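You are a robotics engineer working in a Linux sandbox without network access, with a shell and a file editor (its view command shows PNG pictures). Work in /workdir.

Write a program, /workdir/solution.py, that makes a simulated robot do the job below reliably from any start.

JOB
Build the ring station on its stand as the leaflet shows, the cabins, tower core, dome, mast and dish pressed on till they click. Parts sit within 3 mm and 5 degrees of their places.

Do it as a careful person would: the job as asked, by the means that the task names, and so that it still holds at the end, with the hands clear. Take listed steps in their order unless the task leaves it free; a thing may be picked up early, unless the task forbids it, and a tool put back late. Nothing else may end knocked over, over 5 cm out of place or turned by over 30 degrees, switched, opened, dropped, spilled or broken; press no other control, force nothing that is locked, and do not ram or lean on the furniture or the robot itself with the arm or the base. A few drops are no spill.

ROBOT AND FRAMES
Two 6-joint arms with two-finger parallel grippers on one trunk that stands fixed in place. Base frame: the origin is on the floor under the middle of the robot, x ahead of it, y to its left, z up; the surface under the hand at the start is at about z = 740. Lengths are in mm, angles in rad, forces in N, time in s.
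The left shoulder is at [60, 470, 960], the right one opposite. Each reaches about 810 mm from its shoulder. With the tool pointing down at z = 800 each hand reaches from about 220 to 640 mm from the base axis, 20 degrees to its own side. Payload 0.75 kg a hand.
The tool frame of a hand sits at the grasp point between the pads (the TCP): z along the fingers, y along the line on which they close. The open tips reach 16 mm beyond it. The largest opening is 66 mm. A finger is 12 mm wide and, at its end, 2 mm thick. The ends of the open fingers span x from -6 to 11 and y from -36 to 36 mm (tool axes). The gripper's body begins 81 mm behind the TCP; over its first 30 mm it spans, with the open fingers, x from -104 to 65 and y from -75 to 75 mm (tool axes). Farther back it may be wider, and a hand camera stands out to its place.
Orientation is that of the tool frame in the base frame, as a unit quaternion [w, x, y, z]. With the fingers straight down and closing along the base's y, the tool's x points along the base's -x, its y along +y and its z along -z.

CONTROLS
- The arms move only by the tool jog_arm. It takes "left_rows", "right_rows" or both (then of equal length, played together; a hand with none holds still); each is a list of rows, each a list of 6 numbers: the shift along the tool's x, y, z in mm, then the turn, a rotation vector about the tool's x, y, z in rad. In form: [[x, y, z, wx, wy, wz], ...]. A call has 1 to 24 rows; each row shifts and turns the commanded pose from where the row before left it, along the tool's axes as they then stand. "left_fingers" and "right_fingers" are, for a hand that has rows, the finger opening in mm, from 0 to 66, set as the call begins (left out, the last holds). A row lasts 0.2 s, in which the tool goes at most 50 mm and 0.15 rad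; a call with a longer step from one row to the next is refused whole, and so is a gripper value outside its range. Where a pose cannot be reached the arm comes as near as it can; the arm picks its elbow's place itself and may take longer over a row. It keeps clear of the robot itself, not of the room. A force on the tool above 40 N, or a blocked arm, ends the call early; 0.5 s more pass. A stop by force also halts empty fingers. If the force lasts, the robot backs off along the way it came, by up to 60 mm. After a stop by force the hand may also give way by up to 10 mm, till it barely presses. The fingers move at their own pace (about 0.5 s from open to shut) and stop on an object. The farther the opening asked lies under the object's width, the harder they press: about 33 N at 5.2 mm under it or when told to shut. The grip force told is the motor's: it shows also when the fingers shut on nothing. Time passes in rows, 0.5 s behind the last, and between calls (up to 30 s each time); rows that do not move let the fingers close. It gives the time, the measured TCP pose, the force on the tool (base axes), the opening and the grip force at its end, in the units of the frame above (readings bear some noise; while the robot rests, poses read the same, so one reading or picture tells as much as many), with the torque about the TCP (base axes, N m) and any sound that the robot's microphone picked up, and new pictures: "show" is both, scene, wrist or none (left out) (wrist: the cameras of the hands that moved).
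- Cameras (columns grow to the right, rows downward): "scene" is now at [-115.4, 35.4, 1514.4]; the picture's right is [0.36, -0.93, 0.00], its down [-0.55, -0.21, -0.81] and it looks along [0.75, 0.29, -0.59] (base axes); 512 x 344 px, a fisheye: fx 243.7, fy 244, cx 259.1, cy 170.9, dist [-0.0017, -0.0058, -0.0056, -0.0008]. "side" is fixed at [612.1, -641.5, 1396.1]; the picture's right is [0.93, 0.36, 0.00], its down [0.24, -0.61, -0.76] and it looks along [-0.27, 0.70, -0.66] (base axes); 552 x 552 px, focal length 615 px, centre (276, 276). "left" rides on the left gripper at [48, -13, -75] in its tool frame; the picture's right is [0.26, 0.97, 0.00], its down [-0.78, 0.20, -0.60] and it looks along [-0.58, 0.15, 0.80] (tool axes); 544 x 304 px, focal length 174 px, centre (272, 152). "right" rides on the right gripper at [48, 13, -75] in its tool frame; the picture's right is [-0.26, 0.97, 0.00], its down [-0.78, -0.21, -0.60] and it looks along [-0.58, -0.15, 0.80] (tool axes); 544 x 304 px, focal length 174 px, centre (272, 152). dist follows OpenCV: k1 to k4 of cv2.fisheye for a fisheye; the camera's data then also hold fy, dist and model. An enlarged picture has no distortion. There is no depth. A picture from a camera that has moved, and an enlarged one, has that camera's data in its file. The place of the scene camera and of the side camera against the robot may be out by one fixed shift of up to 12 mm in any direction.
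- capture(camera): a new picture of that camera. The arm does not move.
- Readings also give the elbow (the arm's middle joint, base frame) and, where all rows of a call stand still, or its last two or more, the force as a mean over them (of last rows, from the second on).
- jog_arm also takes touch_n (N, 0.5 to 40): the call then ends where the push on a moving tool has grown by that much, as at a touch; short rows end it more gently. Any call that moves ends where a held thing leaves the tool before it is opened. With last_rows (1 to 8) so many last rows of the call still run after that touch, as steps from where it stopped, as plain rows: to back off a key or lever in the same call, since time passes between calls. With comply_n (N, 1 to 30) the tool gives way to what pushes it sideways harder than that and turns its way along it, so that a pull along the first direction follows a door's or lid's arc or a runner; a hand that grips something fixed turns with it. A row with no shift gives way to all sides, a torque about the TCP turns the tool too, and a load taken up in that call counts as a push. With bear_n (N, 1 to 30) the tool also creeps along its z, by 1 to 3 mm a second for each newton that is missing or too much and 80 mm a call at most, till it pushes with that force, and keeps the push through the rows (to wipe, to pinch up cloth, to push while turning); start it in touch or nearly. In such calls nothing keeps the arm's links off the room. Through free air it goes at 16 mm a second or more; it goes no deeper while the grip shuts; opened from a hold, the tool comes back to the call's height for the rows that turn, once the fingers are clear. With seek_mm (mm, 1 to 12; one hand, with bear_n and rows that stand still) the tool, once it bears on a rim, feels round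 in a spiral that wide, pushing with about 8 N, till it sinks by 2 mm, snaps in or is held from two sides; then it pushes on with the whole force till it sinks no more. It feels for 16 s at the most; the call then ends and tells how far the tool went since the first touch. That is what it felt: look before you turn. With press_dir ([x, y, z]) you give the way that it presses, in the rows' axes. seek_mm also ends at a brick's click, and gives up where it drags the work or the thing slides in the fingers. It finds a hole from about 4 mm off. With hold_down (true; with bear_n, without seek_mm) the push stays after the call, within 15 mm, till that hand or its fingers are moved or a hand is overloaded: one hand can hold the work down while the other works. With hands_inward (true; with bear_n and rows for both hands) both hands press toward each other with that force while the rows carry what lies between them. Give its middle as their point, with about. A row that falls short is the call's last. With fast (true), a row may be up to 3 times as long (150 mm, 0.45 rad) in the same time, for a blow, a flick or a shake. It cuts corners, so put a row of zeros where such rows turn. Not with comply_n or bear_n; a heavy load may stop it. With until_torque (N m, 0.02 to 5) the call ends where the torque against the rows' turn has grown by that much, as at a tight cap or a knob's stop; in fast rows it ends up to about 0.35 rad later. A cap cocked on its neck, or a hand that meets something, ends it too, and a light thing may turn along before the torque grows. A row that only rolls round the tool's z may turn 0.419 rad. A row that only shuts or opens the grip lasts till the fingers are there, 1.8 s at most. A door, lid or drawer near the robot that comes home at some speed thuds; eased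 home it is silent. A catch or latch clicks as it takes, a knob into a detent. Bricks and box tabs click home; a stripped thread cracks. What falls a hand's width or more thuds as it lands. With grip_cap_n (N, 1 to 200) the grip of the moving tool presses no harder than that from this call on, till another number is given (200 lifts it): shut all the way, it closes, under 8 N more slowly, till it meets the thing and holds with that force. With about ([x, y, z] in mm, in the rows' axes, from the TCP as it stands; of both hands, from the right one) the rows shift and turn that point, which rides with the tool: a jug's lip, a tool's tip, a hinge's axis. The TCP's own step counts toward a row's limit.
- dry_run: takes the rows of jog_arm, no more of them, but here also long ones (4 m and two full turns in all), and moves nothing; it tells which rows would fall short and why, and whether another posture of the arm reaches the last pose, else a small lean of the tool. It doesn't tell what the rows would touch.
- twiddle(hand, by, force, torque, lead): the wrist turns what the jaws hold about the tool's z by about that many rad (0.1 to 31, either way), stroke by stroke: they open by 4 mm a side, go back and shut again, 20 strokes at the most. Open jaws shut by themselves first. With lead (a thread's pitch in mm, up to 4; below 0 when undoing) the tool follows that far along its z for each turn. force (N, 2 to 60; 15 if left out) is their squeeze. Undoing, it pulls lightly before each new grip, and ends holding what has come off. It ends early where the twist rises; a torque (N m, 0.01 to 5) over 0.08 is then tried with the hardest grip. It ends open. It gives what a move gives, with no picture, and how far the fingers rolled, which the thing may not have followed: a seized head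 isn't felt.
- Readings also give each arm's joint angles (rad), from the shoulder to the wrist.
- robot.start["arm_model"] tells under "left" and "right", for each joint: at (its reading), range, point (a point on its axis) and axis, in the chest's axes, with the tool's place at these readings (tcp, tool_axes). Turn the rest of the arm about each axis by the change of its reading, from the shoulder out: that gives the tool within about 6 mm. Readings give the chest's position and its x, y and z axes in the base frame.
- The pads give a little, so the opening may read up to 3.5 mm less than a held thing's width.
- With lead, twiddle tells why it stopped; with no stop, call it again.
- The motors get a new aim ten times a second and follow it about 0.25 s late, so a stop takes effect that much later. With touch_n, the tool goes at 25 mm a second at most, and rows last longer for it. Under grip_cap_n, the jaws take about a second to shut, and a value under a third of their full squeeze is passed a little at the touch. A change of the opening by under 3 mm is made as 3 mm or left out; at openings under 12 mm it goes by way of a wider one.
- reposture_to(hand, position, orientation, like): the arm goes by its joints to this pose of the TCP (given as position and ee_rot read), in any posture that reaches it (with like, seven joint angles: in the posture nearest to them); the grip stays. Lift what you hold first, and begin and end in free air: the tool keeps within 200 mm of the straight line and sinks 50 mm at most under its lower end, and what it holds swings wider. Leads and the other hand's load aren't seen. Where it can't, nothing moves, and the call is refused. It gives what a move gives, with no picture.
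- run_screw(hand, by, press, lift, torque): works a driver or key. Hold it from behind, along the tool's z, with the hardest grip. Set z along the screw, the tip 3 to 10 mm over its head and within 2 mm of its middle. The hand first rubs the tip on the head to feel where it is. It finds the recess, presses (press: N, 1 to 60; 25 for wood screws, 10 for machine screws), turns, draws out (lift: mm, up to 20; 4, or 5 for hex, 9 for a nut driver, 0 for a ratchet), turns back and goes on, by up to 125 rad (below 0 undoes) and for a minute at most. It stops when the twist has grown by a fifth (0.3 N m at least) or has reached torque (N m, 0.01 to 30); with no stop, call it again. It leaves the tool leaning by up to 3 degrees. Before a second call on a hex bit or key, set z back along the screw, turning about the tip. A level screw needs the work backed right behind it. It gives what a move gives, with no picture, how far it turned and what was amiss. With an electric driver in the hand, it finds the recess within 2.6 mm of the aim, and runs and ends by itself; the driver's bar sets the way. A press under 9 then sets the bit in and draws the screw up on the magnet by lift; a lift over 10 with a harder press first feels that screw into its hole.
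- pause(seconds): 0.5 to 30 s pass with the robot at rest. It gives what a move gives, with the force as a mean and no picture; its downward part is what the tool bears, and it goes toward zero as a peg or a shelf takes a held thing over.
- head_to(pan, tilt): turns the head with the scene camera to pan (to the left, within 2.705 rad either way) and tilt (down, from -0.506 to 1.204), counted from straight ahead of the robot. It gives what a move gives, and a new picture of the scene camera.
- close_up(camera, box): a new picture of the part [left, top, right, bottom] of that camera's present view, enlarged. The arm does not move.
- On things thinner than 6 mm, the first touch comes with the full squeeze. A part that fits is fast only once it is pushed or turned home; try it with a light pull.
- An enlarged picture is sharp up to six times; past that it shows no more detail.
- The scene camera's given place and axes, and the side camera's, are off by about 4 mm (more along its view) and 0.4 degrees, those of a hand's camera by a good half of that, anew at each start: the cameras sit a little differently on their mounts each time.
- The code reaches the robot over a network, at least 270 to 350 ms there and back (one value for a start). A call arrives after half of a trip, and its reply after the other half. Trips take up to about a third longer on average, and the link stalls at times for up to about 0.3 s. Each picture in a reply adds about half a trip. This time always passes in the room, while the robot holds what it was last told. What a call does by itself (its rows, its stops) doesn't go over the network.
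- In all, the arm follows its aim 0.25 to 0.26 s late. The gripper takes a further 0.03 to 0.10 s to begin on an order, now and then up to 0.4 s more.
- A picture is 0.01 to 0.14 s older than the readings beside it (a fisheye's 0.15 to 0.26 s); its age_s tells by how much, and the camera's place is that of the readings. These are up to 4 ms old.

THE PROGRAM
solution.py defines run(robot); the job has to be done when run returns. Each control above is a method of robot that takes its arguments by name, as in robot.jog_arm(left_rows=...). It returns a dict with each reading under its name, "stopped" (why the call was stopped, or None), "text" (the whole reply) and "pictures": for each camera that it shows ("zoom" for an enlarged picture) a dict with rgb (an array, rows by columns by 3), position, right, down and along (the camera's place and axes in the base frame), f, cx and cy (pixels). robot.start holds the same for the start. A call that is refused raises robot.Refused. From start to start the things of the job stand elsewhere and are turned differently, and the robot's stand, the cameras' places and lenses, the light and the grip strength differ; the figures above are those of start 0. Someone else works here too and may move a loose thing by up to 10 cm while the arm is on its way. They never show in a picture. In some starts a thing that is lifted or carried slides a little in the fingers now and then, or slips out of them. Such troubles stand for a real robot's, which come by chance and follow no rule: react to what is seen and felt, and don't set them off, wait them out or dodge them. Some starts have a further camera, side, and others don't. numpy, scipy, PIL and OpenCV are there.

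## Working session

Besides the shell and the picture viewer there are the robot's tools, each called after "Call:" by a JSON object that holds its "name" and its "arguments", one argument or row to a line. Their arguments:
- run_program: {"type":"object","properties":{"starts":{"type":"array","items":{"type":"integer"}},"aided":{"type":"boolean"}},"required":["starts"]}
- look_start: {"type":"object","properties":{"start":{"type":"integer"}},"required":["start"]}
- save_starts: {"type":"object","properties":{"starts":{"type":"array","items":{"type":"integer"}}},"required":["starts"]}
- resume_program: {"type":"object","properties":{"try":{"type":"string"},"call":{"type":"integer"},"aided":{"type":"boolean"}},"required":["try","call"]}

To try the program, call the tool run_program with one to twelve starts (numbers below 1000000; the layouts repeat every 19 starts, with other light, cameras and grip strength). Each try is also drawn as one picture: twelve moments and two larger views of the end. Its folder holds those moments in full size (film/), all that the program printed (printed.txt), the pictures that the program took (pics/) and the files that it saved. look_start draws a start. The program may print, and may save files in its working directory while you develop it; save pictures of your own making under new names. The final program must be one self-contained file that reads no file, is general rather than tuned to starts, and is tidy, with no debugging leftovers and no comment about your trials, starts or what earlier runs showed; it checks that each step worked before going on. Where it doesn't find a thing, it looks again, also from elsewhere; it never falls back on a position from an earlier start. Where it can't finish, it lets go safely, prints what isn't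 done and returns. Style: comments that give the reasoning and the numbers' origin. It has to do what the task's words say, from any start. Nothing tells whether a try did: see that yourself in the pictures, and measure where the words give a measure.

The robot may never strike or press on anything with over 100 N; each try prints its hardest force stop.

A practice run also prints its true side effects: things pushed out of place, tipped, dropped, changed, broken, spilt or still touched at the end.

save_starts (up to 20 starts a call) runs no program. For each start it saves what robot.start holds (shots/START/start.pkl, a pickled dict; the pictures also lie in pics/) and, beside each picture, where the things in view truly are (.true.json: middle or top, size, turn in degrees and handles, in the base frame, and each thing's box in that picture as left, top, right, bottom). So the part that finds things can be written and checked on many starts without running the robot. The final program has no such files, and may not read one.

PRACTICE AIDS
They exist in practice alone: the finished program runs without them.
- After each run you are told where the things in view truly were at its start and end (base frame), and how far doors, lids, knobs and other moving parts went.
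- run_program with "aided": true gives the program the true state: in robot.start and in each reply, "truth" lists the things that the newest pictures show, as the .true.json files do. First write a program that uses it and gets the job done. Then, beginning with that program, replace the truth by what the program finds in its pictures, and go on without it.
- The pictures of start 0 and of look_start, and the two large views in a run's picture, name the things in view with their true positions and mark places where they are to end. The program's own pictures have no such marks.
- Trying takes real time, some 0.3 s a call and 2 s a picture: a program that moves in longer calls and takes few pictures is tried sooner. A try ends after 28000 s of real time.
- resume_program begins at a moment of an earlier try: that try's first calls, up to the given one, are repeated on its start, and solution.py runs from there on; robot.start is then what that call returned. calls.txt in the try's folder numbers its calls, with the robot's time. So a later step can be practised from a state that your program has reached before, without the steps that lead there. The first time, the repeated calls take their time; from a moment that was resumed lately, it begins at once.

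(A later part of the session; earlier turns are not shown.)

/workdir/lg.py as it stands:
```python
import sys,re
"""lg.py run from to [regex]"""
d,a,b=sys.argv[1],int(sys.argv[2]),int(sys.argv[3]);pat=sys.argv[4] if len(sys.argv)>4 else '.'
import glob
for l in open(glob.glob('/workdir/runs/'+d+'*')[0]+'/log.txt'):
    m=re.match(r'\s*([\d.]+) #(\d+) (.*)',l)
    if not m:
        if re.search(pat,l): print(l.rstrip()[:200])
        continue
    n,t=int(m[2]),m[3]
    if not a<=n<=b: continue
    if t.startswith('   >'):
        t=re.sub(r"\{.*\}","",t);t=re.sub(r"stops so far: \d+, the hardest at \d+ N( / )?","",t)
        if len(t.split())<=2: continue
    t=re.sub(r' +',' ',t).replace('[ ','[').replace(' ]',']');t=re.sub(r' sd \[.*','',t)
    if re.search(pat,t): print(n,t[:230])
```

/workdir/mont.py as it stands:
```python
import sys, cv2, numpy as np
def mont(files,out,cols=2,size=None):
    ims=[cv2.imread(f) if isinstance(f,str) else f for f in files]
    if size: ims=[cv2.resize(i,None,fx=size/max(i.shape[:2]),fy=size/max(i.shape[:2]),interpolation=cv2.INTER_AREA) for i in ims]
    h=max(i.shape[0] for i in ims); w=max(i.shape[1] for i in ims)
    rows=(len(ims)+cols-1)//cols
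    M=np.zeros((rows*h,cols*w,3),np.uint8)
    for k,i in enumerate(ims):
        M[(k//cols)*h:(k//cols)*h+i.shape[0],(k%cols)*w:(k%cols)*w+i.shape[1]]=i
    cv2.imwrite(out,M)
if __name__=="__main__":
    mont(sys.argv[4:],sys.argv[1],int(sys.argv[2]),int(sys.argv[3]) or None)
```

View /tmp/m.png

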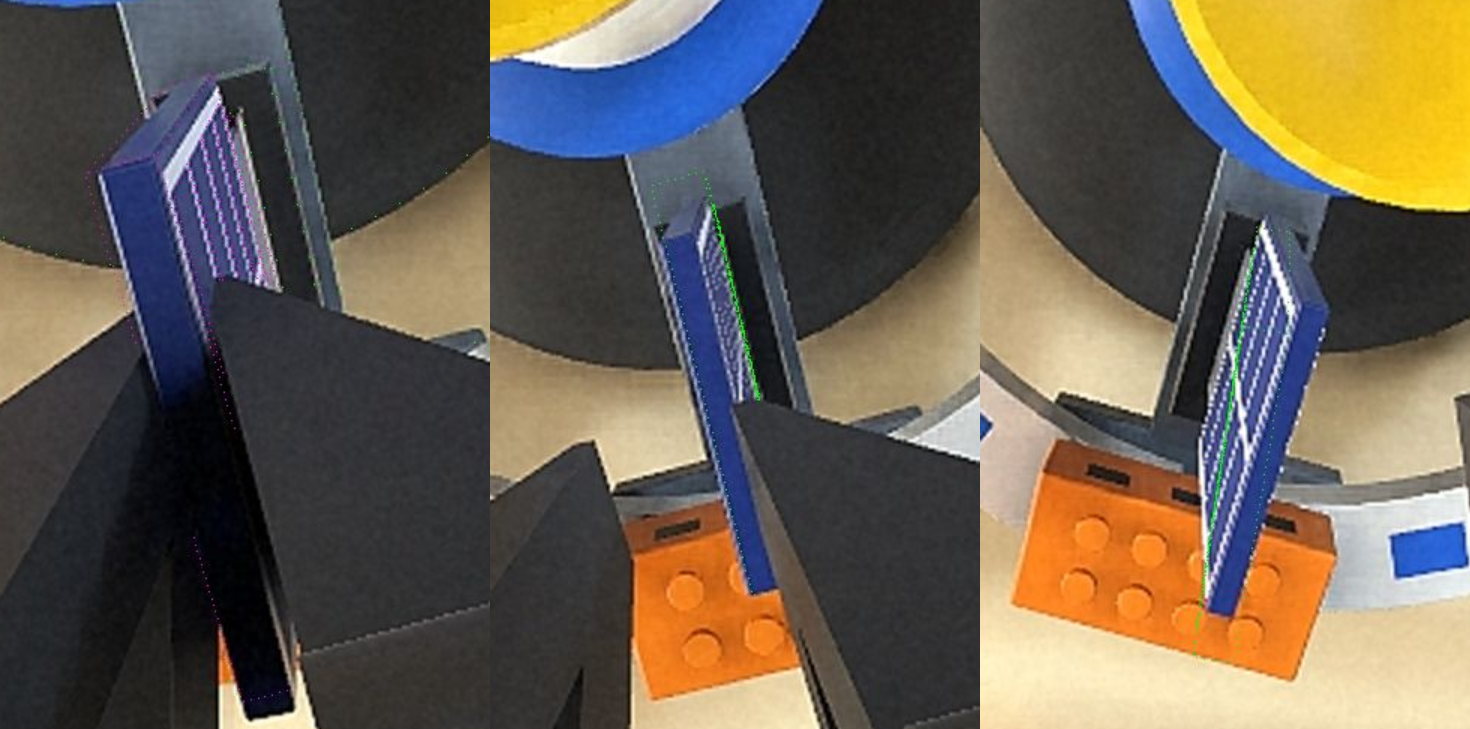

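```bash
cd /workdir; python3 lg.py 025_start7 80 625 '^(pick|placed|TROUBLE|==|set down|lined|pushed|relaxed| ?>.*(heard|stop))' | cut -c1-170
```

```text
80 == checkpoint segment 0 cpu 18
86 pick left segment cost 2.4 lean 29 width 17 skew [0. 0. 0.] [431.44 202.48 749.32] 
112 lined up [0.98 -0.46 0.24 -0.53 -0.47 -0.01]
116 pushed 3 [0.1 0.34 -15.69 0.19 0.02 0.12] [1.5 -2.2 3.2]
121 pushed 5 [-0.25 0.07 -0.93 0.16 0.08 0.05] [3.2 -4.4 8.4]
123 relaxed [-0.29 0.02 -0.89 0.03 0.15 0.04] [-7.6 10.7 3.3]
126 placed segment match 0.92 n 412 [-0.15 0.11 0.31 -0.04 -0.92 0.1]
126 == checkpoint segment 1 cpu 22
131 pick left segment cost 2.7 lean 35 width 17 skew [0. 0. 0.] [556.28 253.62 750.18] 
156 lined up [-0.6 -0.21 -0.68 0.08 0.02 0.12]
160 pushed 3 [-0.33 1. -16.19 0.42 -0.06 -0.32] [2.1 -2.4 3.1]
161 pushed 6 [0.32 -0. -12.47 0.46 -0.34 -0.69] [5.3 -5.5 4.8]
166 pushed 5 [-0.29 -0.01 -0.29 0.57 -0.23 -0.57] [6. -7. 7.6]
168 relaxed [-0.41 0.27 -0.74 0.34 0.05 -0.4] [-0.8 1.1 2.5]
171 placed segment match 0.89 n 448 [-0.65 -0.42 -0.65 -0.04 1.1 -0.18]
171 == checkpoint segment 2 cpu 25
176 pick left segment cost 3.2 lean 29 width 17 skew [0. 0. 0.] [482.42 188.22 748.76] 
179 TROUBLE the segment has moved
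189 == checkpoint segment 2 cpu 29
193 pick left segment cost 3.2 lean 29 width 17 skew [0. 0. 0.] [437.05 169.41 748.75] 
220 lined up [-0.26 -0.17 0.81 0.27 -0.1 -0.08]
224 pushed 3 [-0.85 1.1 -15.73 0.75 0.06 -0.68] [-1.4 2.6 3.2]
229 pushed 5 [-0.24 0.2 -1.72 0.41 -0.16 -0.47] [1. -2.1 6.5]
231 relaxed [-0.49 0.37 -1.41 0.18 -0. -0.59] [5. -10.4 7.]
234 placed segment match 0.95 n 402 [-0.6 0.08 0.48 0.09 0.52 -0.08]
234 == checkpoint segment 3 cpu 32
238 pick left segment cost 20.9 lean 35 width 17 skew [0. 0. -34.38] [710.41 274.06 744.93] relay
261 set down segment [-0.32 0.27 -0.59 0.06 0.02 -0.18]
263 == checkpoint segment 3 cpu 36
270 pick right segment cost 2.0 lean 21 width 17 skew [0. 0. 0.] [413.09 16.61 743.23] 
288 TROUBLE the stand is not where it was
311 lined up [-0.62 0.25 0.08 -0.05 -0.41 -0.21]
320 relaxed [-0.34 -0.52 -1.48 -0.25 -0.09 0.21] [0.7 -0.4 4.4]
323 placed segment match 0.97 n 422 [0.2 0.22 0.94 -0.4 -0.54 0.29]
323 == checkpoint cabin 4 cpu 39
329 pick left cabin cost 1.3 lean 21 width 41.5 skew [0. 0. 0.] [405.46 116.91 750.31] 
354 lined up [-1.02 0.78 -1.96 -0.15 0.12 -0.18]
360  > reposture_to heard: snap
361 relaxed [0.35 -0.63 -0.15 0.06 -0.11 0.11] [1.1 -1.7 8.2]
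364 placed cabin clicked match 0.88 n 405 [-0.28 -0.68 1.62 -1.32 1.56 -0.26]
364 == checkpoint cabin 5 cpu 42
368 pick left cabin cost 1.7 lean 29 width 19.7 skew [0. 0. 0.] [559.01 175.09 748.39] 
394 lined up [0.09 -0.74 1.08 -0. -0.02 0.07]
397 pushed 3 [0.98 -0.01 -7.43 0.13 -0.24 0.11] [-3.7 6. 5.6]
398 pushed 6 [1.14 -0.48 -2.9 -0.09 -0. 0.33] [1.6 -2.8 6.9]
402  > reposture_to heard: snap
403 relaxed [4.3 2.08 3.45 0.26 -0.25 0.5] [-6. 8.7 8.7]
406 placed cabin clicked match 0.85 n 500 [-0.81 0.02 1.19 0.53 4.03 -0.27]
406 == checkpoint cabin 6 cpu 44
411 pick left cabin cost 6.3 lean 28 width 19.7 skew [0. 0. 0.] [599.8 114.74 750.76] relay
427 set down cabin [-0.69 1.96 -0.49 0.35 0.14 0.11]
429 == checkpoint cabin 6 cpu 46
436 pick right cabin cost 0.7 lean 15 width 19.7 skew [0. 0. 0.] [401.59 27.76 745.03] 
458 lined up [0.83 0.57 1.26 -0.11 -0.21 -0.21]
461 pushed 3 [0.48 -0.67 -4.43 -0.17 -0.03 -0.] [3.7 2.8 4.]
464  > reposture_to heard: snap
465 relaxed [-0.21 -0.22 -0.9 -0.1 0.14 0.2] [-3.8 -2.9 5.9]
468 placed cabin clicked match 0.63 n 349 [-0.22 0.8 -0.45 3.32 0.02 -0.13]
468 == checkpoint cabin 7 cpu 48
476 pick left cabin cost 7.7 lean 7 width 19.7 skew [0. 0. 0.] [506.95 94.53 749.12] relay
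494 set down cabin [-1.47 2.47 -1.11 0.47 0.47 0.37]
496 == checkpoint cabin 7 cpu 51
503 pick right cabin cost 2.2 lean 35 width 41.5 skew [0. 0. 0.] [402.79 119.42 750.57] 
527 lined up [-0.06 0.22 -0.51 -0.32 0.24 -0.33]
531 pushed 3 [-0.17 -0.23 -4.46 -0.47 0.2 -0.11] [-2.6 -2.4 3.4]
535  > reposture_to heard: snap
536 relaxed [-0.3 -0.24 -0.91 -0.07 0.16 -0.18] [-2.1 -2.5 4.1]
539 placed cabin clicked match 0.86 n 449 [-0.13 -0.07 1.4 0.1 -2.14 -0.05]
539 == checkpoint core 8 cpu 53
544 pick right core cost 3.3 lean 27 width 28 skew [0. 0. 0.] [562.84 -224.65 753.06] 
570 lined up [-0.58 0.55 1.03 0.11 0.12 0.42]
575 pushed 5 [-0.56 -0.42 -9.26 -0.16 0.04 -0.06] [-11.1 -4.9 8.8]
576 pushed 10 [-0.56 -0.43 -9.24 -0.17 0.03 -0.06] [-8.7 -5.3 15.6]
583 relaxed [-1.37 3.28 -5.63 -0.02 0.11 -0.09] [-6.1 -7.6 5.4]
586 placed core match 0.68 n 259 [0.02 -0.14 7.58 -11.52 1.8 0.11]
600 relaxed [0.93 -0.74 9.27 0.07 -0.19 -0.03] [1.1 1.8 6.1]
603 placed core match 0.73 n 223 [2.34 3.08 8.44 -6.68 -3.49 -0.51]
616 relaxed [1.43 0.09 9.88 0.26 -0.24 -0.18] [-1.5 -1.8 6.2]
619 placed core match 0.41 n 166 [1.4 2.31 -4.51 -3.56 -3.37 -0.01]
619 TROUBLE the core is not in its place
```

```bash
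cd /workdir; python3 lg.py 025_start7 364 470 '^(?!reposture|jog|close_up)' | cut -c1-150 | sed -n '1,200p' | grep -v "^... \(second\|inspect\|at grasp\|gripped\)"; python3 lg.py 025_start7 539 620 '^(?!reposture|jog|close_up)' | cut -c1-150
```

```text
364 station match 0.55 n 330 [-0.16 0.28 -0.5 -0.3 0.13 -0.14]
364 placed cabin clicked match 0.88 n 405 [-0.28 -0.68 1.62 -1.32 1.56 -0.26]
364 == checkpoint cabin 5 cpu 42
368 pick left cabin cost 1.7 lean 29 width 19.7 skew [0. 0. 0.] [559.01 175.09 748.39] 
383 held match 0.82 n 500 [-0.39 1.18 -0.26 -2.94 -4.4 -2.2]
384 station match 0.72 n 278 [-0.13 -0.7 -0.25 0.04 0.22 0.02]
390 held match 0.88 n 500 [0.09 -0.2 -0.11 0.26 0.11 0.5]
390 station match 0.79 n 150 [-0.04 0.74 -0.36 0.12 0.18 0.01]
390 miss [-0.19 -1.02 0.36 -0.02 0.2 0.04]
394 lined up [0.09 -0.74 1.08 -0. -0.02 0.07]
395 lowered 7.5 [-0.73 0.77 -9.88 0.49 0.18 0.11] [0.1 2.1 5.2]
396 lowered 4.5 [-0.73 1. -9.79 0.57 0.18 0.07] [-1.5 3.5 8.6]
397 pushed 3 [0.98 -0.01 -7.43 0.13 -0.24 0.11] [-3.7 6. 5.6]
398 pushed 6 [1.14 -0.48 -2.9 -0.09 -0. 0.33] [1.6 -2.8 6.9]
399 pressed 8 [0.23 0.13 -2.22 -0.09 0.3 0.47] [2.1 -4.6 12.1]
400 pressed 12 [1.91 0.62 -0.12 -0.06 0.21 0.47] [-0.8 -2.2 14.1]
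401 pressed 16 [4.08 1.5 2.01 -0.01 -0.16 0.69] [-0.7 -4.8 19.9]
402  > reposture_to heard: snap
402 pressed 20 [5.36 1.82 4.1 -0.07 0.04 1.03] [-1.1 -5.5 22.1]
403 relaxed [4.3 2.08 3.45 0.26 -0.25 0.5] [-6. 8.7 8.7]
406 station match 0.73 n 157 [0.97 0.21 -1. 0.08 0.18 0.01]
406 placed cabin clicked match 0.85 n 500 [-0.81 0.02 1.19 0.53 4.03 -0.27]
406 == checkpoint cabin 6 cpu 44
411 pick left cabin cost 6.3 lean 28 width 19.7 skew [0. 0. 0.] [599.8 114.74 750.76] relay
423 held match 0.80 n 489 [1.46 -0.02 -0.6 -0.8 0.27 -1.58]
427 set down cabin [-0.69 1.96 -0.49 0.35 0.14 0.11]
429 == checkpoint cabin 6 cpu 46
436 pick right cabin cost 0.7 lean 15 width 19.7 skew [0. 0. 0.] [401.59 27.76 745.03] 
447 held match 0.69 n 500 [-0.66 -0.86 0.05 2.48 -0.51 1.41]
448 station match 0.75 n 261 [-0.12 1.47 -0.79 0.12 -0.09 0.43]
454 held match 0.71 n 500 [0.06 0.02 -0.01 -0.17 0.19 0.12]
454 station match 0.78 n 140 [-0.24 -0.25 -0.49 0.08 0.05 0.15]
454 miss [0.29 0.84 0.42 -0.09 -0.11 0.26]
458 lined up [0.83 0.57 1.26 -0.11 -0.21 -0.21]
459 lowered 7.5 [0.57 -0.82 -7.55 -0.12 -0.05 -0.37] [-5. -4.6 1.7]
460 lowered 4.5 [0.29 -0.94 -6.27 -0.22 -0.03 -0.11] [-0.9 -0.4 4.7]
461 pushed 3 [0.48 -0.67 -4.43 -0.17 -0.03 -0.] [3.7 2.8 4.]
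462 lowered 3.0 [0.03 -0.07 -3.35 -0.17 -0.07 -0.01] [-0.6 -0.5 3.6]
463 pressed 8 [-0.22 0.27 -1.98 -0.14 0.11 0.21] [3. 2.1 12.8]
464  > reposture_to heard: snap
464 pressed 12 [-0.19 -0.01 -1.13 -0.11 0.15 0.21] [-1.2 -3.5 14.8]
465 relaxed [-0.21 -0.22 -0.9 -0.1 0.14 0.2] [-3.8 -2.9 5.9]
468 station match 0.73 n 278 [-0.17 0.2 -1.18 0.47 -0.05 0.13]
468 placed cabin clicked match 0.63 n 349 [-0.22 0.8 -0.45 3.32 0.02 -0.13]
468 == checkpoint cabin 7 cpu 48
539 station match 0.78 n 160 [0.28 -0.4 -1.24 0.24 -0.04 0.43]
539 placed cabin clicked match 0.86 n 449 [-0.13 -0.07 1.4 0.1 -2.14 -0.05]
539 == checkpoint core 8 cpu 53
544 inspect core match 0.69 n 346 [2.79 1.05 0.41] tilt 88.9
544 pick right core cost 3.3 lean 27 width 28 skew [0. 0. 0.] [562.84 -224.65 753.06] 
548 second match 0.77 n 344 [-0.06 -0.08 -0.33]
553 at grasp [0.57 0.68 0.88 0.45 -0.21 0.26] [-6.1 -3.3 1.3]
554 gripped 26.4
556 tray match 0.78 n 250 [0.87 -1.85 -1.48 0.23 0.01 0.6]
559 held match 0.80 n 311 [-0.5 0.1 -0.08 0.03 -0.28 0.02]
560 station match 0.78 n 144 [-0.37 -0.62 0.19 -0.01 0.21 -0.]
566 held match 0.77 n 311 [0.02 -0.04 -0.08 0.07 0. 0.09]
566 station match 0.68 n 143 [0.28 0.15 0.48 0.02 -0.22 0.23]
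566 miss [-0.36 0.39 0.91 -0. 0.28 0.25]
570 lined up [-0.58 0.55 1.03 0.11 0.12 0.42]
571 lowered 12.5 [0.29 0.86 -11.35 0.27 -0.15 0.44] [-6.6 -3.8 3.8]
572 lowered 9.5 [0.09 0.57 -9.34 0.11 -0.23 0.49] [-9.8 -4.2 3.8]
573 lowered 6.0 [-0.56 -0.33 -9.27 -0.13 0.2 0.33] [-6.5 -3.9 8.2]
574 lowered 3.0 [-0.59 -0.42 -9.17 -0.26 0.02 0.46] [-8.9 -5.5 10.3]
575 pushed 5 [-0.56 -0.42 -9.26 -0.16 0.04 -0.06] [-11.1 -4.9 8.8]
576 pushed 10 [-0.56 -0.43 -9.24 -0.17 0.03 -0.06] [-8.7 -5.3 15.6]
577 pressed 8 [-0.49 -0.41 -9.17 -0.2 -0.01 -0.09] [-4.6 -4. 12.8]
578 pressed 12 [-0.53 -0.33 -9.16 -0.22 0.09 -0.14] [-5.2 -4.7 16.2]
579 pressed 16 [-0.48 -0.37 -9.17 -0.44 0.24 -0.2] [1.2 -1.9 19.]
580 pressed 20 [-0.49 -0.28 -9.05 -0.42 0.21 -0.09] [0.5 -3.3 23.5]
581 pressed 24 [-0.6 1.48 -7.24 -0.39 0.46 -0.13] [-3.2 -4.5 25.6]
582 pressed 28 [-1.37 3.27 -5.73 -0.18 0.33 0.01] [-10. -8.6 32.9]
583 relaxed [-1.37 3.28 -5.63 -0.02 0.11 -0.09] [-6.1 -7.6 5.4]
586 station match 0.70 n 94 [0.2 0.34 0.3 0.05 -0.19 0.18]
586 placed core match 0.68 n 259 [0.02 -0.14 7.58 -11.52 1.8 0.11]
591 station match 0.74 n 280 [0.51 0.99 -0.33 0.12 -0.18 0.39]
599 pressed 8 [2.88 0.89 9.79 0.49 -0.71 0.1] [-1.7 -1.9 4.8]
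600 relaxed [0.93 -0.74 9.27 0.07 -0.19 -0.03] [1.1 1.8 6.1]
603 station match 0.77 n 295 [0.12 -0.15 -0.17 0.17 -0.13 -0.15]
603 placed core match 0.73 n 223 [2.34 3.08 8.44 -6.68 -3.49 -0.51]
607 station match 0.74 n 274 [0.25 -0.14 -0.32 0.13 -0.18 -0.03]
615 pressed 8 [2.64 1.59 9.7 0.68 -0.6 -0.08] [1.4 1.8 5.5]
616 relaxed [1.43 0.09 9.88 0.26 -0.24 -0.18] [-1.5 -1.8 6.2]
619 station match 0.71 n 294 [-0.12 -0.15 -0.24 0.26 -0.11 -0.11]
619 placed core match 0.41 n 166 [1.4 2.31 -4.51 -3.56 -3.37 -0.01]
619 TROUBLE the core is not in its place
```

```bash
cd /workdir; D=$(ls -d runs/025_start7*); python3 mont.py /tmp/m.png 3 620 $D/dbg/0323_placed.jpg $D/dbg/0406_placed.jpg $D/dbg/0468_placed.jpg $D/dbg/0539_placed.jpg $D/dbg/0560_station.jpg $D/dbg/0566_station.jpg $D/dbg/0586_placed.jpg $D/dbg/0591_station.jpg $D/dbg/0619_station.jpg
```

```text
(no output)
```

View /tmp/m.png

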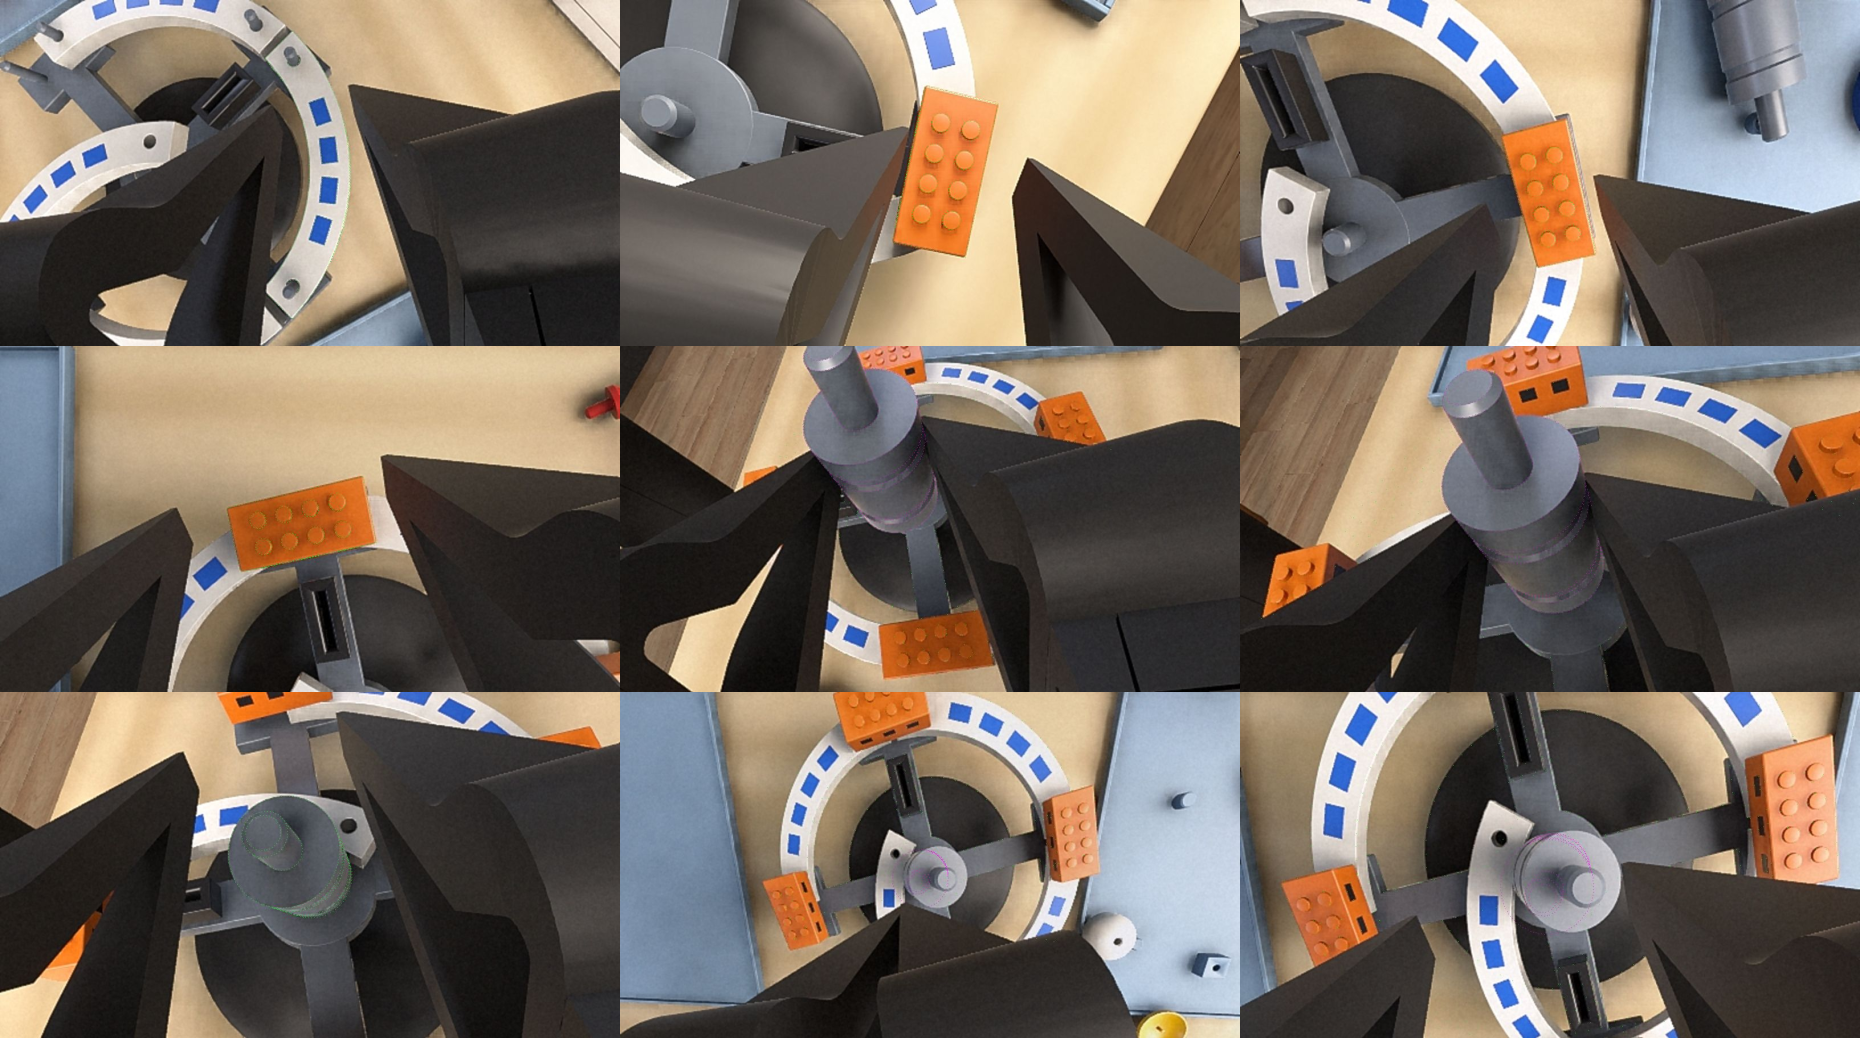

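```bash
cd /workdir; D=$(ls -d runs/025_start7*); ls $D/dbg | grep jpg | awk -F_ '$1>=120 && $1<=325' | tr '\n' ' '; python3 mont.py /tmp/m.png 3 620 $D/dbg/0126_placed.jpg $D/dbg/0171_placed.jpg $D/dbg/0234_placed.jpg $(ls $D/dbg/*_station.jpg | awk -F'dbg/' '{split($2,a,"_"); if (a[1]>=200 && a[1]<=312) print $0}' | tail -6)
```

```text
0126_placed.jpg 0126_station.jpg 0131_inspect.jpg 0134_second.jpg 0146_station.jpg 0152_station.jpg 0171_placed.jpg 0171_station.jpg 0176_inspect.jpg 0179_second.jpg 0193_inspect.jpg 0197_second.jpg 0210_station.jpg 0216_station.jpg 0234_placed.jpg 0234_station.jpg 0238_inspect.jpg 0241_second.jpg 0270_inspect.jpg 0274_second.jpg 0288_station.jpg 0301_station.jpg 0307_station.jpg 0323_placed.jpg 0323_station.jpg 
```

View /tmp/m.png

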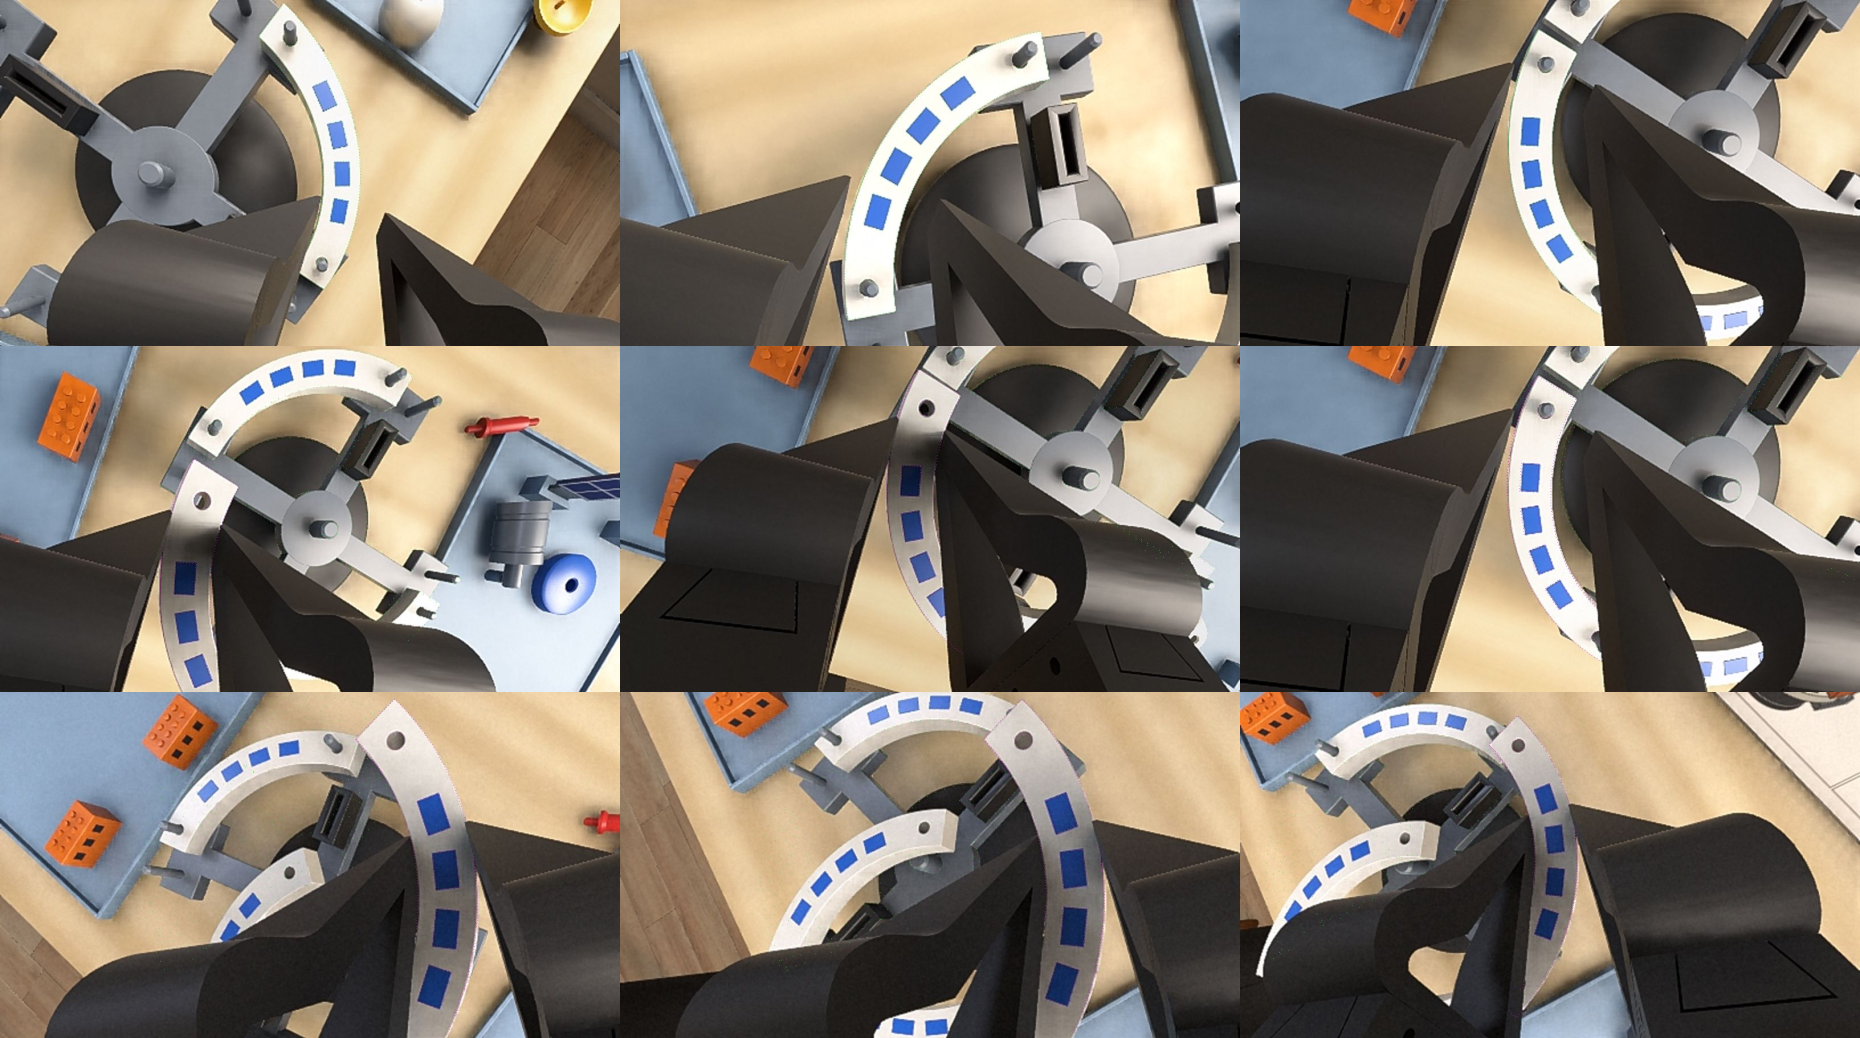

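```bash
cd /workdir; D=$(ls -d runs/025_start7*); python3 lg.py 025_start7 234 302 '.' | cut -c1-170;  python3 mont.py /tmp/m.png 2 800 $D/dbg/0270_inspect.jpg $D/dbg/0274_second.jpg; grep -n "" $D/calls.txt | sed -n '250,290p' | cut -c1-150
```

```text
234 station match 0.71 n 182 [-0.16 0.17 -0.09 0.05 0.34 -0.11]
234 placed segment match 0.95 n 402 [-0.6 0.08 0.48 0.09 0.52 -0.08]
234 == checkpoint segment 3 cpu 32
238 inspect segment match 0.94 n 485 [-0.06 0.07 1.01] tilt 0.4
238 pick left segment cost 20.9 lean 35 width 17 skew [0. 0. -34.38] [710.41 274.06 744.93] relay
241 second match 0.90 n 399 [0.08 -0.53 -0.24]
247 at grasp [-1.33 1.48 -2.19 0.24 0.93 0.26] [2.5 -1. 4.5]
248 gripped 16.4
253 held match 0.87 n 378 [13.11 -0.41 1.49 -0.19 39.02 4.26]
257 held match 0.87 n 397 [0.13 -0.02 -0.1 0.13 -0.16 0.09]
261 set down segment [-0.32 0.27 -0.59 0.06 0.02 -0.18]
263 == checkpoint segment 3 cpu 36
270 inspect segment match 0.98 n 429 [0. 0.06 0.29] tilt 0.6
270 pick right segment cost 2.0 lean 21 width 17 skew [0. 0. 0.] [413.09 16.61 743.23] 
274 second match 0.92 n 430 [0.23 0.04 0.22]
278 at grasp [0.21 -0.41 0.02 -0.12 -0.16 -0.21] [-0.1 1.2 1.7]
279 gripped 16.4
284 held match 0.84 n 315 [-2.05 -0.31 -3.55 0.88 -18.91 1.89]
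287 held match 0.88 n 314 [0.33 -0.05 -0.63 1.55 -0.91 0.96]
288 station match 0.11 n 205 [3.16 2.1 -0.54 -0.04 0.17 5.84]
288 TROUBLE the stand is not where it was
300 held match 0.92 n 311 [-0.17 -0.08 0.38 -0.22 0.52 -0.19]
301 station match 0.51 n 222 [-1.15 0.36 -0.72 0.06 0.13 0.93]
250:250 409.1 s jog_arm
251:251 414.6 s jog_arm
252:252 415.7 s reposture_to
253:253 416.1 s close_up
254:254 422.6 s jog_arm
255:255 423.6 s jog_arm
256:256 424.6 s reposture_to
257:257 425.0 s close_up
258:258 427.2 s jog_arm
259:259 428.2 s reposture_to
260:260 429.3 s reposture_to
261:261 431.4 s jog_arm
262:262 433.7 s jog_arm
263:263 436.3 s jog_arm
264:264 441.9 s jog_arm
265:265 443.0 s reposture_to
266:266 448.6 s jog_arm
267:267 450.1 s jog_arm
268:268 451.1 s reposture_to
269:269 451.4 s close_up
270:270 452.0 s close_up
271:271 454.1 s jog_arm
272:272 455.2 s reposture_to
273:273 456.2 s reposture_to
274:274 456.5 s close_up
275:275 457.8 s reposture_to
276:276 458.9 s reposture_to
277:277 461.4 s jog_arm
278:278 462.4 s reposture_to
279:279 463.9 s jog_arm
280:280 467.1 s jog_arm
281:281 472.8 s jog_arm
282:282 478.2 s jog_arm
283:283 479.3 s reposture_to
284:284 479.6 s close_up
285:285 481.3 s jog_arm
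286:286 482.4 s reposture_to
287:287 482.7 s close_up
288:288 483.2 s close_up
289:289 485.9 s jog_arm
290:290 487.0 s reposture_to
```

View /tmp/m.png

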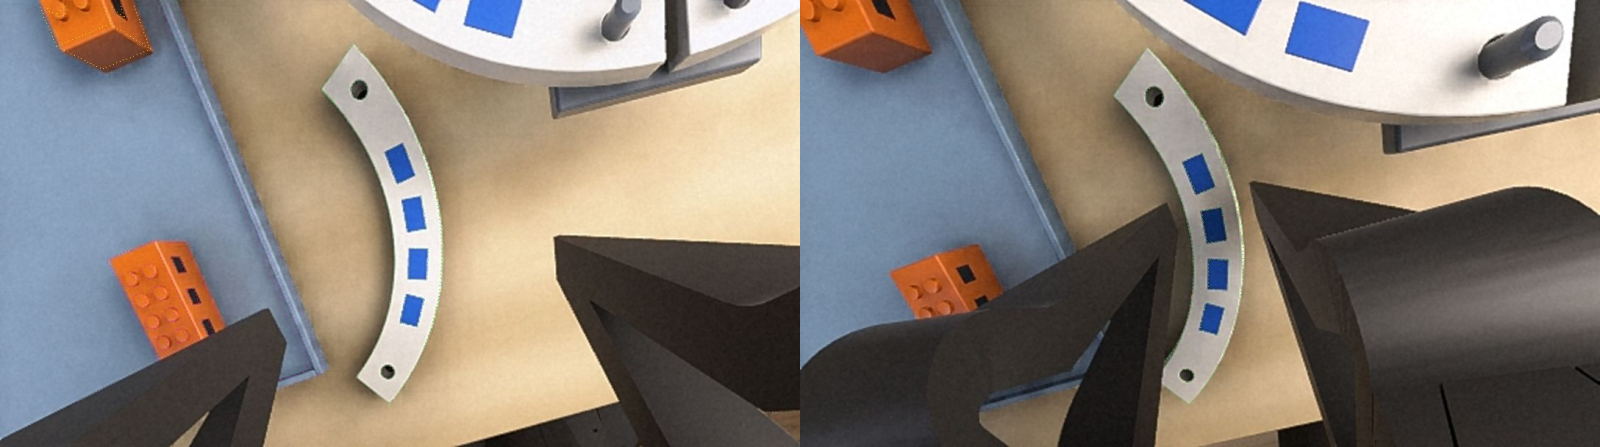

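```bash
cd /workdir; python3 lg.py 025_start9 210 330 '.' | cut -c1-170 | head -70; D=$(ls -d runs/025_start9*); ls $D/dbg | grep jpg | awk -F_ '$1>=210 && $1<=300' | tr '\n' ' '
```

```text
212 station match 0.73 n 141 [0.04 0.24 0.67 -0.54 0.59 0.3]
212 placed segment match 0.91 n 359 [-0.43 0.09 1.31 0.32 -2.62 -0.07]
212 == checkpoint segment 3 cpu 29
217 inspect segment match 0.92 n 442 [0.01 0.04 0.74] tilt 1.0
217 pick left segment cost 6.7 lean 14 width 17 skew [0. 0. 0.] [336.15 347.52 743.27] relay
220 second match 0.93 n 413 [0.18 -0.04 -0.22]
224 at grasp [0.28 0.04 0.07 -0.07 -0.03 0.26] [-4.7 1.8 2.9]
225 gripped 16.5
229 held match 0.78 n 304 [1.16 -0.52 -8.59 0.18 -17.09 0.23]
233 held match 0.68 n 283 [-0.71 0.96 11.78 -0.81 31.75 -1.64]
237 held match 0.84 n 318 [-0.01 0.12 -13.21 0.31 -29.4 -0.35]
241 set down segment [-2.41 1.31 -13.36 0.22 0.56 -1.17]
243 == checkpoint segment 3 cpu 36
249 inspect segment match 0.20 n 418 [10.57 1.73 0.16] tilt 1.0
249 TROUBLE the segment is not where it was
259 == checkpoint segment 3 cpu 41
259 TROUBLE no hand can take the segment
265 == checkpoint segment 3 cpu 78
269 station match 0.78 n 326 [2.67 0.61 -0.28 0.26 -0.12 -0.25]
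269 pick right segment cost 0.8 lean 7 width 17 skew [0. 0. 0.] [393.81 4.82 789.78] 
272 second match 0.90 n 365 [0.59 0.22 0.44]
276 at grasp [0.03 0.63 0.09 0.09 -0.21 0.02] [-2.7 -4.1 1.5]
277 gripped 16.2
282 held match 0.94 n 261 [-0.48 -0.19 -0.19 0.58 -0.03 -1.01]
283 station match 0.76 n 294 [-0.23 -0.36 0.27 -0.24 0.17 0.2]
287 held match 0.93 n 338 [-0.02 0.13 0.07 -0.26 -0.01 -0.16]
287 station match 0.80 n 197 [-0.12 -0.09 -0.36 -0.24 -0.07 -0.03]
287 miss [0.09 -0.29 -0.62 0.2 -0.29 -0.14]
291 lined up [0.19 -0.12 0.29 0.13 -0.35 -0.05]
292 lowered 20.0 [0.63 0.2 -19.56 0.26 -0.51 -0.06] [-8.3 -6.8 1.]
293 lowered 17.5 [-0.14 -0.51 -18.7 0.11 -0.32 -0.05] [3.6 2. 4.]
294 lowered 14.5 [-0.41 0.02 -14.85 0.09 -0.02 -0.08] [2.9 3.1 2.]
295 lowered 11.0 [0.39 0.21 -11.33 0.2 -0.15 -0.02] [-1.1 -1.9 2.3]
296 lowered 7.0 [0.1 -0.05 -6.55 0.23 -0.18 -0.01] [-3.7 -3.5 2.9]
297 lowered 3.0 [0.17 0.03 -3.99 0.27 -0.23 -0.] [-2.7 -1.3 3.9]
298 lowered 0.5 [0.14 -0.07 -1.93 0.21 -0.14 0.01] [-0.4 -0.7 4.2]
299 pushed 5 [-0.09 -0.01 -0.97 0. -0.16 0.11] [1.6 2. 12.6]
300 pressed 4 [-0.09 -0.01 -0.97 0. -0.16 0.11] [-0.8 -0.7 9.7]
301 relaxed [-0.07 -0.03 -0.97 0.03 -0.14 0.08] [-2.6 -2.5 7.1]
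304 station match 0.78 n 207 [-0.34 -0.21 0.27 -0.52 0.29 0.05]
304 placed segment match 0.94 n 333 [0.08 0.08 1.08 -1.06 -2.8 0.16]
304 == checkpoint segment 3 cpu 97
304 TROUBLE no hand can take the segment
312 == checkpoint segment 3 cpu 127
317 inspect segment match 0.36 n 120 [12.66 3.21 -0.5] tilt 178.6
317 TROUBLE the segment is not where it was
328 == checkpoint segment 3 cpu 135
328 TROUBLE no hand can take the segment
0212_placed.jpg 0212_station.jpg 0217_inspect.jpg 0220_second.jpg 0233_held.jpg 0249_inspect.jpg 0269_station.jpg 0272_second.jpg 0283_station.jpg 0287_station.jpg 
```

```bash
cd /workdir; python3 lg.py 025_start6 60 700 '^(pick|placed|TROUBLE|set down|scan| ?>.*(heard|stop))' | cut -c1-150 | head -70
```

```text
71 scan 15 [('cabi', 0.86), ('cabi', 0.82), ('cabi', 0.79), ('cabi', 0.73), ('segm', 0.93), ('segm', 0.93), ('segm', 0.91), ('segm', 0.83), ('deck', 0
79 scan 15 [('cabi', 0.86), ('cabi', 0.82), ('cabi', 0.79), ('cabi', 0.73), ('segm', 0.93), ('segm', 0.93), ('segm', 0.91), ('segm', 0.83), ('deck', 0
85 pick left segment cost 1.1 lean 21 width 17 skew [0. 0. 0.] [510.92 238.14 749.96] 
122 placed segment match 0.92 n 355 [-0.59 -0.09 1.42 -0.02 -1.72 -0.06]
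126 pick left segment cost 1.4 lean 21 width 17 skew [0. 0. 0.] [564.68 248.83 749.44] 
161 placed segment match 0.94 n 482 [-0.16 0.2 1.1 0.2 -1.13 -0.3]
165 pick left segment cost 3.2 lean 35 width 17 skew [0. 0. 0.] [454.75 224.5 750.4] 
202 placed segment match 0.92 n 413 [0.02 0.11 1.3 -0.51 -2.08 -0.04]
207 pick left segment cost 7.8 lean 0 width 17 skew [0. 0. 0.] [390.12 194.88 746.92] relay
231 set down segment [-0.05 0.12 -1.46 0.13 0. 0.05]
245 pick left cabin cost 6.0 lean 7 width 19.7 skew [0. 0. 0.] [344.85 124.54 749.95] relay
261 set down cabin [0.91 -1.04 -0.5 -0.27 -0.36 -0.05]
267 TROUBLE the cabin is not where it was
279 pick left cabin cost 6.2 lean 12 width 19.7 skew [0. 0. 0.] [391.07 157.13 749.9] relay
294 set down cabin [-0.26 0.31 0.78 0.14 0.34 -0.09]
300 pick left cabin cost 6.7 lean 0 width 19.7 skew [0. 0. 0.] [484.32 97.49 750.84] relay
317 set down cabin [0.79 0.67 -1.34 0.02 0.07 0.08]
323 pick left cabin cost 10.2 lean 12 width 19.7 skew [0. 0. 0.] [368.32 179.01 750.27] relay
341 set down cabin [-0.06 -1.62 0.67 -0.05 0.03 0.05]
347 pick left cabin cost 14.2 lean 22 width 19.7 skew [0. 0. 0.] [367.77 181.66 751.04] relay
363 set down cabin [-1.76 1.11 -1.07 0.22 0.26 -0.16]
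369 pick left cabin cost 18.5 lean 28 width 19.7 skew [0. 0. 0.] [399.93 179.83 751.81] relay
383 set down cabin [-0.95 -0.1 -1.51 0.09 0.31 -0.14]
389 pick left cabin cost 22.9 lean 28 width 19.7 skew [0. 0. 0.] [399.63 180.27 751.81] relay
405 set down cabin [-0.54 -0.19 -1.21 -0.2 -0.13 -0.1]
411 pick left cabin cost 26.9 lean 28 width 19.7 skew [0. 0. 0.] [399.48 181.32 751.68] relay
429 set down cabin [0.05 -0.3 -1.33 -0.03 0.02 -0.14]
435 pick left cabin cost 30.9 lean 28 width 19.7 skew [0. 0. 0.] [398.68 180.43 751.82] relay
451 set down cabin [-0.74 0.11 -1.16 -0.05 -0.05 -0.09]
457 pick left cabin cost 34.9 lean 28 width 19.7 skew [0. 0. 0.] [399.47 180.6 752.1] relay
472 set down cabin [0.91 -1. -1.14 -0.12 -0.11 0.02]
478 pick left cabin cost 38.9 lean 28 width 19.7 skew [0. 0. 0.] [397.71 181.32 751.72] relay
493 set down cabin [-0.57 0.2 -1.35 0.11 0.33 -0.15]
499 pick left cabin cost 42.8 lean 24 width 19.7 skew [0. 0. 0.] [399. 181. 750.61] relay
515 set down cabin [0.27 0.12 -1.37 -0.21 0.12 -0.05]
521 pick left cabin cost 46.5 lean 28 width 19.7 skew [0. 0. 0.] [397.64 180.4 751.62] relay
538 set down cabin [-1.31 0.68 -1.04 -0.03 -0.04 -0.06]
544 pick left cabin cost 50.9 lean 28 width 19.7 skew [0. 0. 0.] [400.15 179.94 751.86] relay
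561 set down cabin [0.28 -0.51 -1.24 -0.1 0.05 -0.1]
567 pick left cabin cost 54.9 lean 28 width 19.7 skew [0. 0. 0.] [398.41 180.89 751.57] relay
583 set down cabin [0.86 -0.94 -1.04 -0.37 -0.01 0.03]
589 pick left cabin cost 58.9 lean 28 width 19.7 skew [0. 0. 0.] [398.02 181.41 751.85] relay
605 set down cabin [-0. -0.53 -1.21 -0.22 0.15 -0.02]
611 pick left cabin cost 62.9 lean 28 width 19.7 skew [0. 0. 0.] [398.66 180.92 751.77] relay
627 set down cabin [1.31 -0.21 -1.16 -0.28 -0.22 -0.18]
633 pick left cabin cost 66.8 lean 24 width 19.7 skew [0. 0. 0.] [396.96 180.21 750.61] relay
649 set down cabin [-1.18 0.52 -1.21 0.05 -0.04 -0.12]
655 pick left cabin cost 70.5 lean 28 width 19.7 skew [0. 0. 0.] [399.64 180.65 751.8] relay
670 set down cabin [1.24 -1.52 -1.05 -0.46 -0.28 -0.1]
676 pick left cabin cost 74.9 lean 28 width 19.7 skew [0. 0. 0.] [397.17 181.41 751.88] relay
692 set down cabin [1.27 -0.67 -1.05 -0.32 -0.47 -0.13]
698 pick left cabin cost 78.9 lean 28 width 19.7 skew [0. 0. 0.] [397.5 181.4 751.81] relay
```

```bash
cd /workdir; python3 lg.py 025_start6 202 280 '^(?!reposture|jog|close_up)' | cut -c1-150 | head -40; D=$(ls -d runs/025_start6*); E=$(ls -d runs/025_start9*); ls $D/dbg | grep jpg | awk -F_ '$1>=200 && $1<=280' | tr '\n' ' '; python3 mont.py /tmp/m.png 3 620 $E/dbg/0217_inspect.jpg $E/dbg/0233_held.jpg $E/dbg/0249_inspect.jpg $D/dbg/0207_inspect.jpg $(ls $D/dbg/02[3-6]*_inspect.jpg)
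```

```text
202 station match 0.75 n 186 [-0.39 0.21 0.38 -0.25 0.91 0.02]
202 placed segment match 0.92 n 413 [0.02 0.11 1.3 -0.51 -2.08 -0.04]
202 == checkpoint segment 3 cpu 30
207 inspect segment match 0.90 n 460 [-0.08 -0.02 0.76] tilt 0.3
207 pick left segment cost 7.8 lean 0 width 17 skew [0. 0. 0.] [390.12 194.88 746.92] relay
210 second match 0.90 n 452 [0.06 -0.57 0.2]
214 at grasp [0.1 -0.31 -0.24 -0.03 0.1 0.12] [-4.2 3.2 1.9]
215 gripped 16.5
219 held match 0.86 n 317 [-1.55 0.96 -6.09 -2.59 -11.13 -2.49]
222 held match 0.85 n 298 [1.01 -0.41 -11.22 1.3 -24.11 1.17]
226 held match 0.77 n 253 [-0.87 1.74 13.21 0.06 33.33 -3.95]
231 set down segment [-0.05 0.12 -1.46 0.13 0. 0.05]
233 == checkpoint segment 3 cpu 38
239 inspect segment match 0.65 n 384 [4.37 3.07 0.4] tilt 179.6
239 == checkpoint segment 3 cpu 42
245 inspect cabin match 0.90 n 456 [-19.79 14.81 0.91] tilt 0.5
245 pick left cabin cost 6.0 lean 7 width 19.7 skew [0. 0. 0.] [344.85 124.54 749.95] relay
248 second match 0.83 n 500 [-0.14 -0.14 0.05]
253 at grasp [-0. 0.35 0.24 0.09 -0.08 -0.03] [1.7 -2.5 -5.7]
254 gripped 19.4
258 held match 0.79 n 498 [-0.16 0.37 1.29 -1.28 1.46 -0.8]
261 set down cabin [0.91 -1.04 -0.5 -0.27 -0.36 -0.05]
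263 == checkpoint segment 3 cpu 51
267 inspect cabin match 0.22 n 277 [7.31 -23.47 0.05] tilt 180.0
267 TROUBLE the cabin is not where it was
275 == checkpoint segment 3 cpu 59
279 inspect cabin match 0.89 n 500 [-0.1 0.17 0.77] tilt 2.1
279 pick left cabin cost 6.2 lean 12 width 19.7 skew [0. 0. 0.] [391.07 157.13 749.9] relay
0202_placed.jpg 0202_station.jpg 0207_inspect.jpg 0210_second.jpg 0239_inspect.jpg 0245_inspect.jpg 0248_second.jpg 0267_inspect.jpg 0279_inspect.jpg 
```

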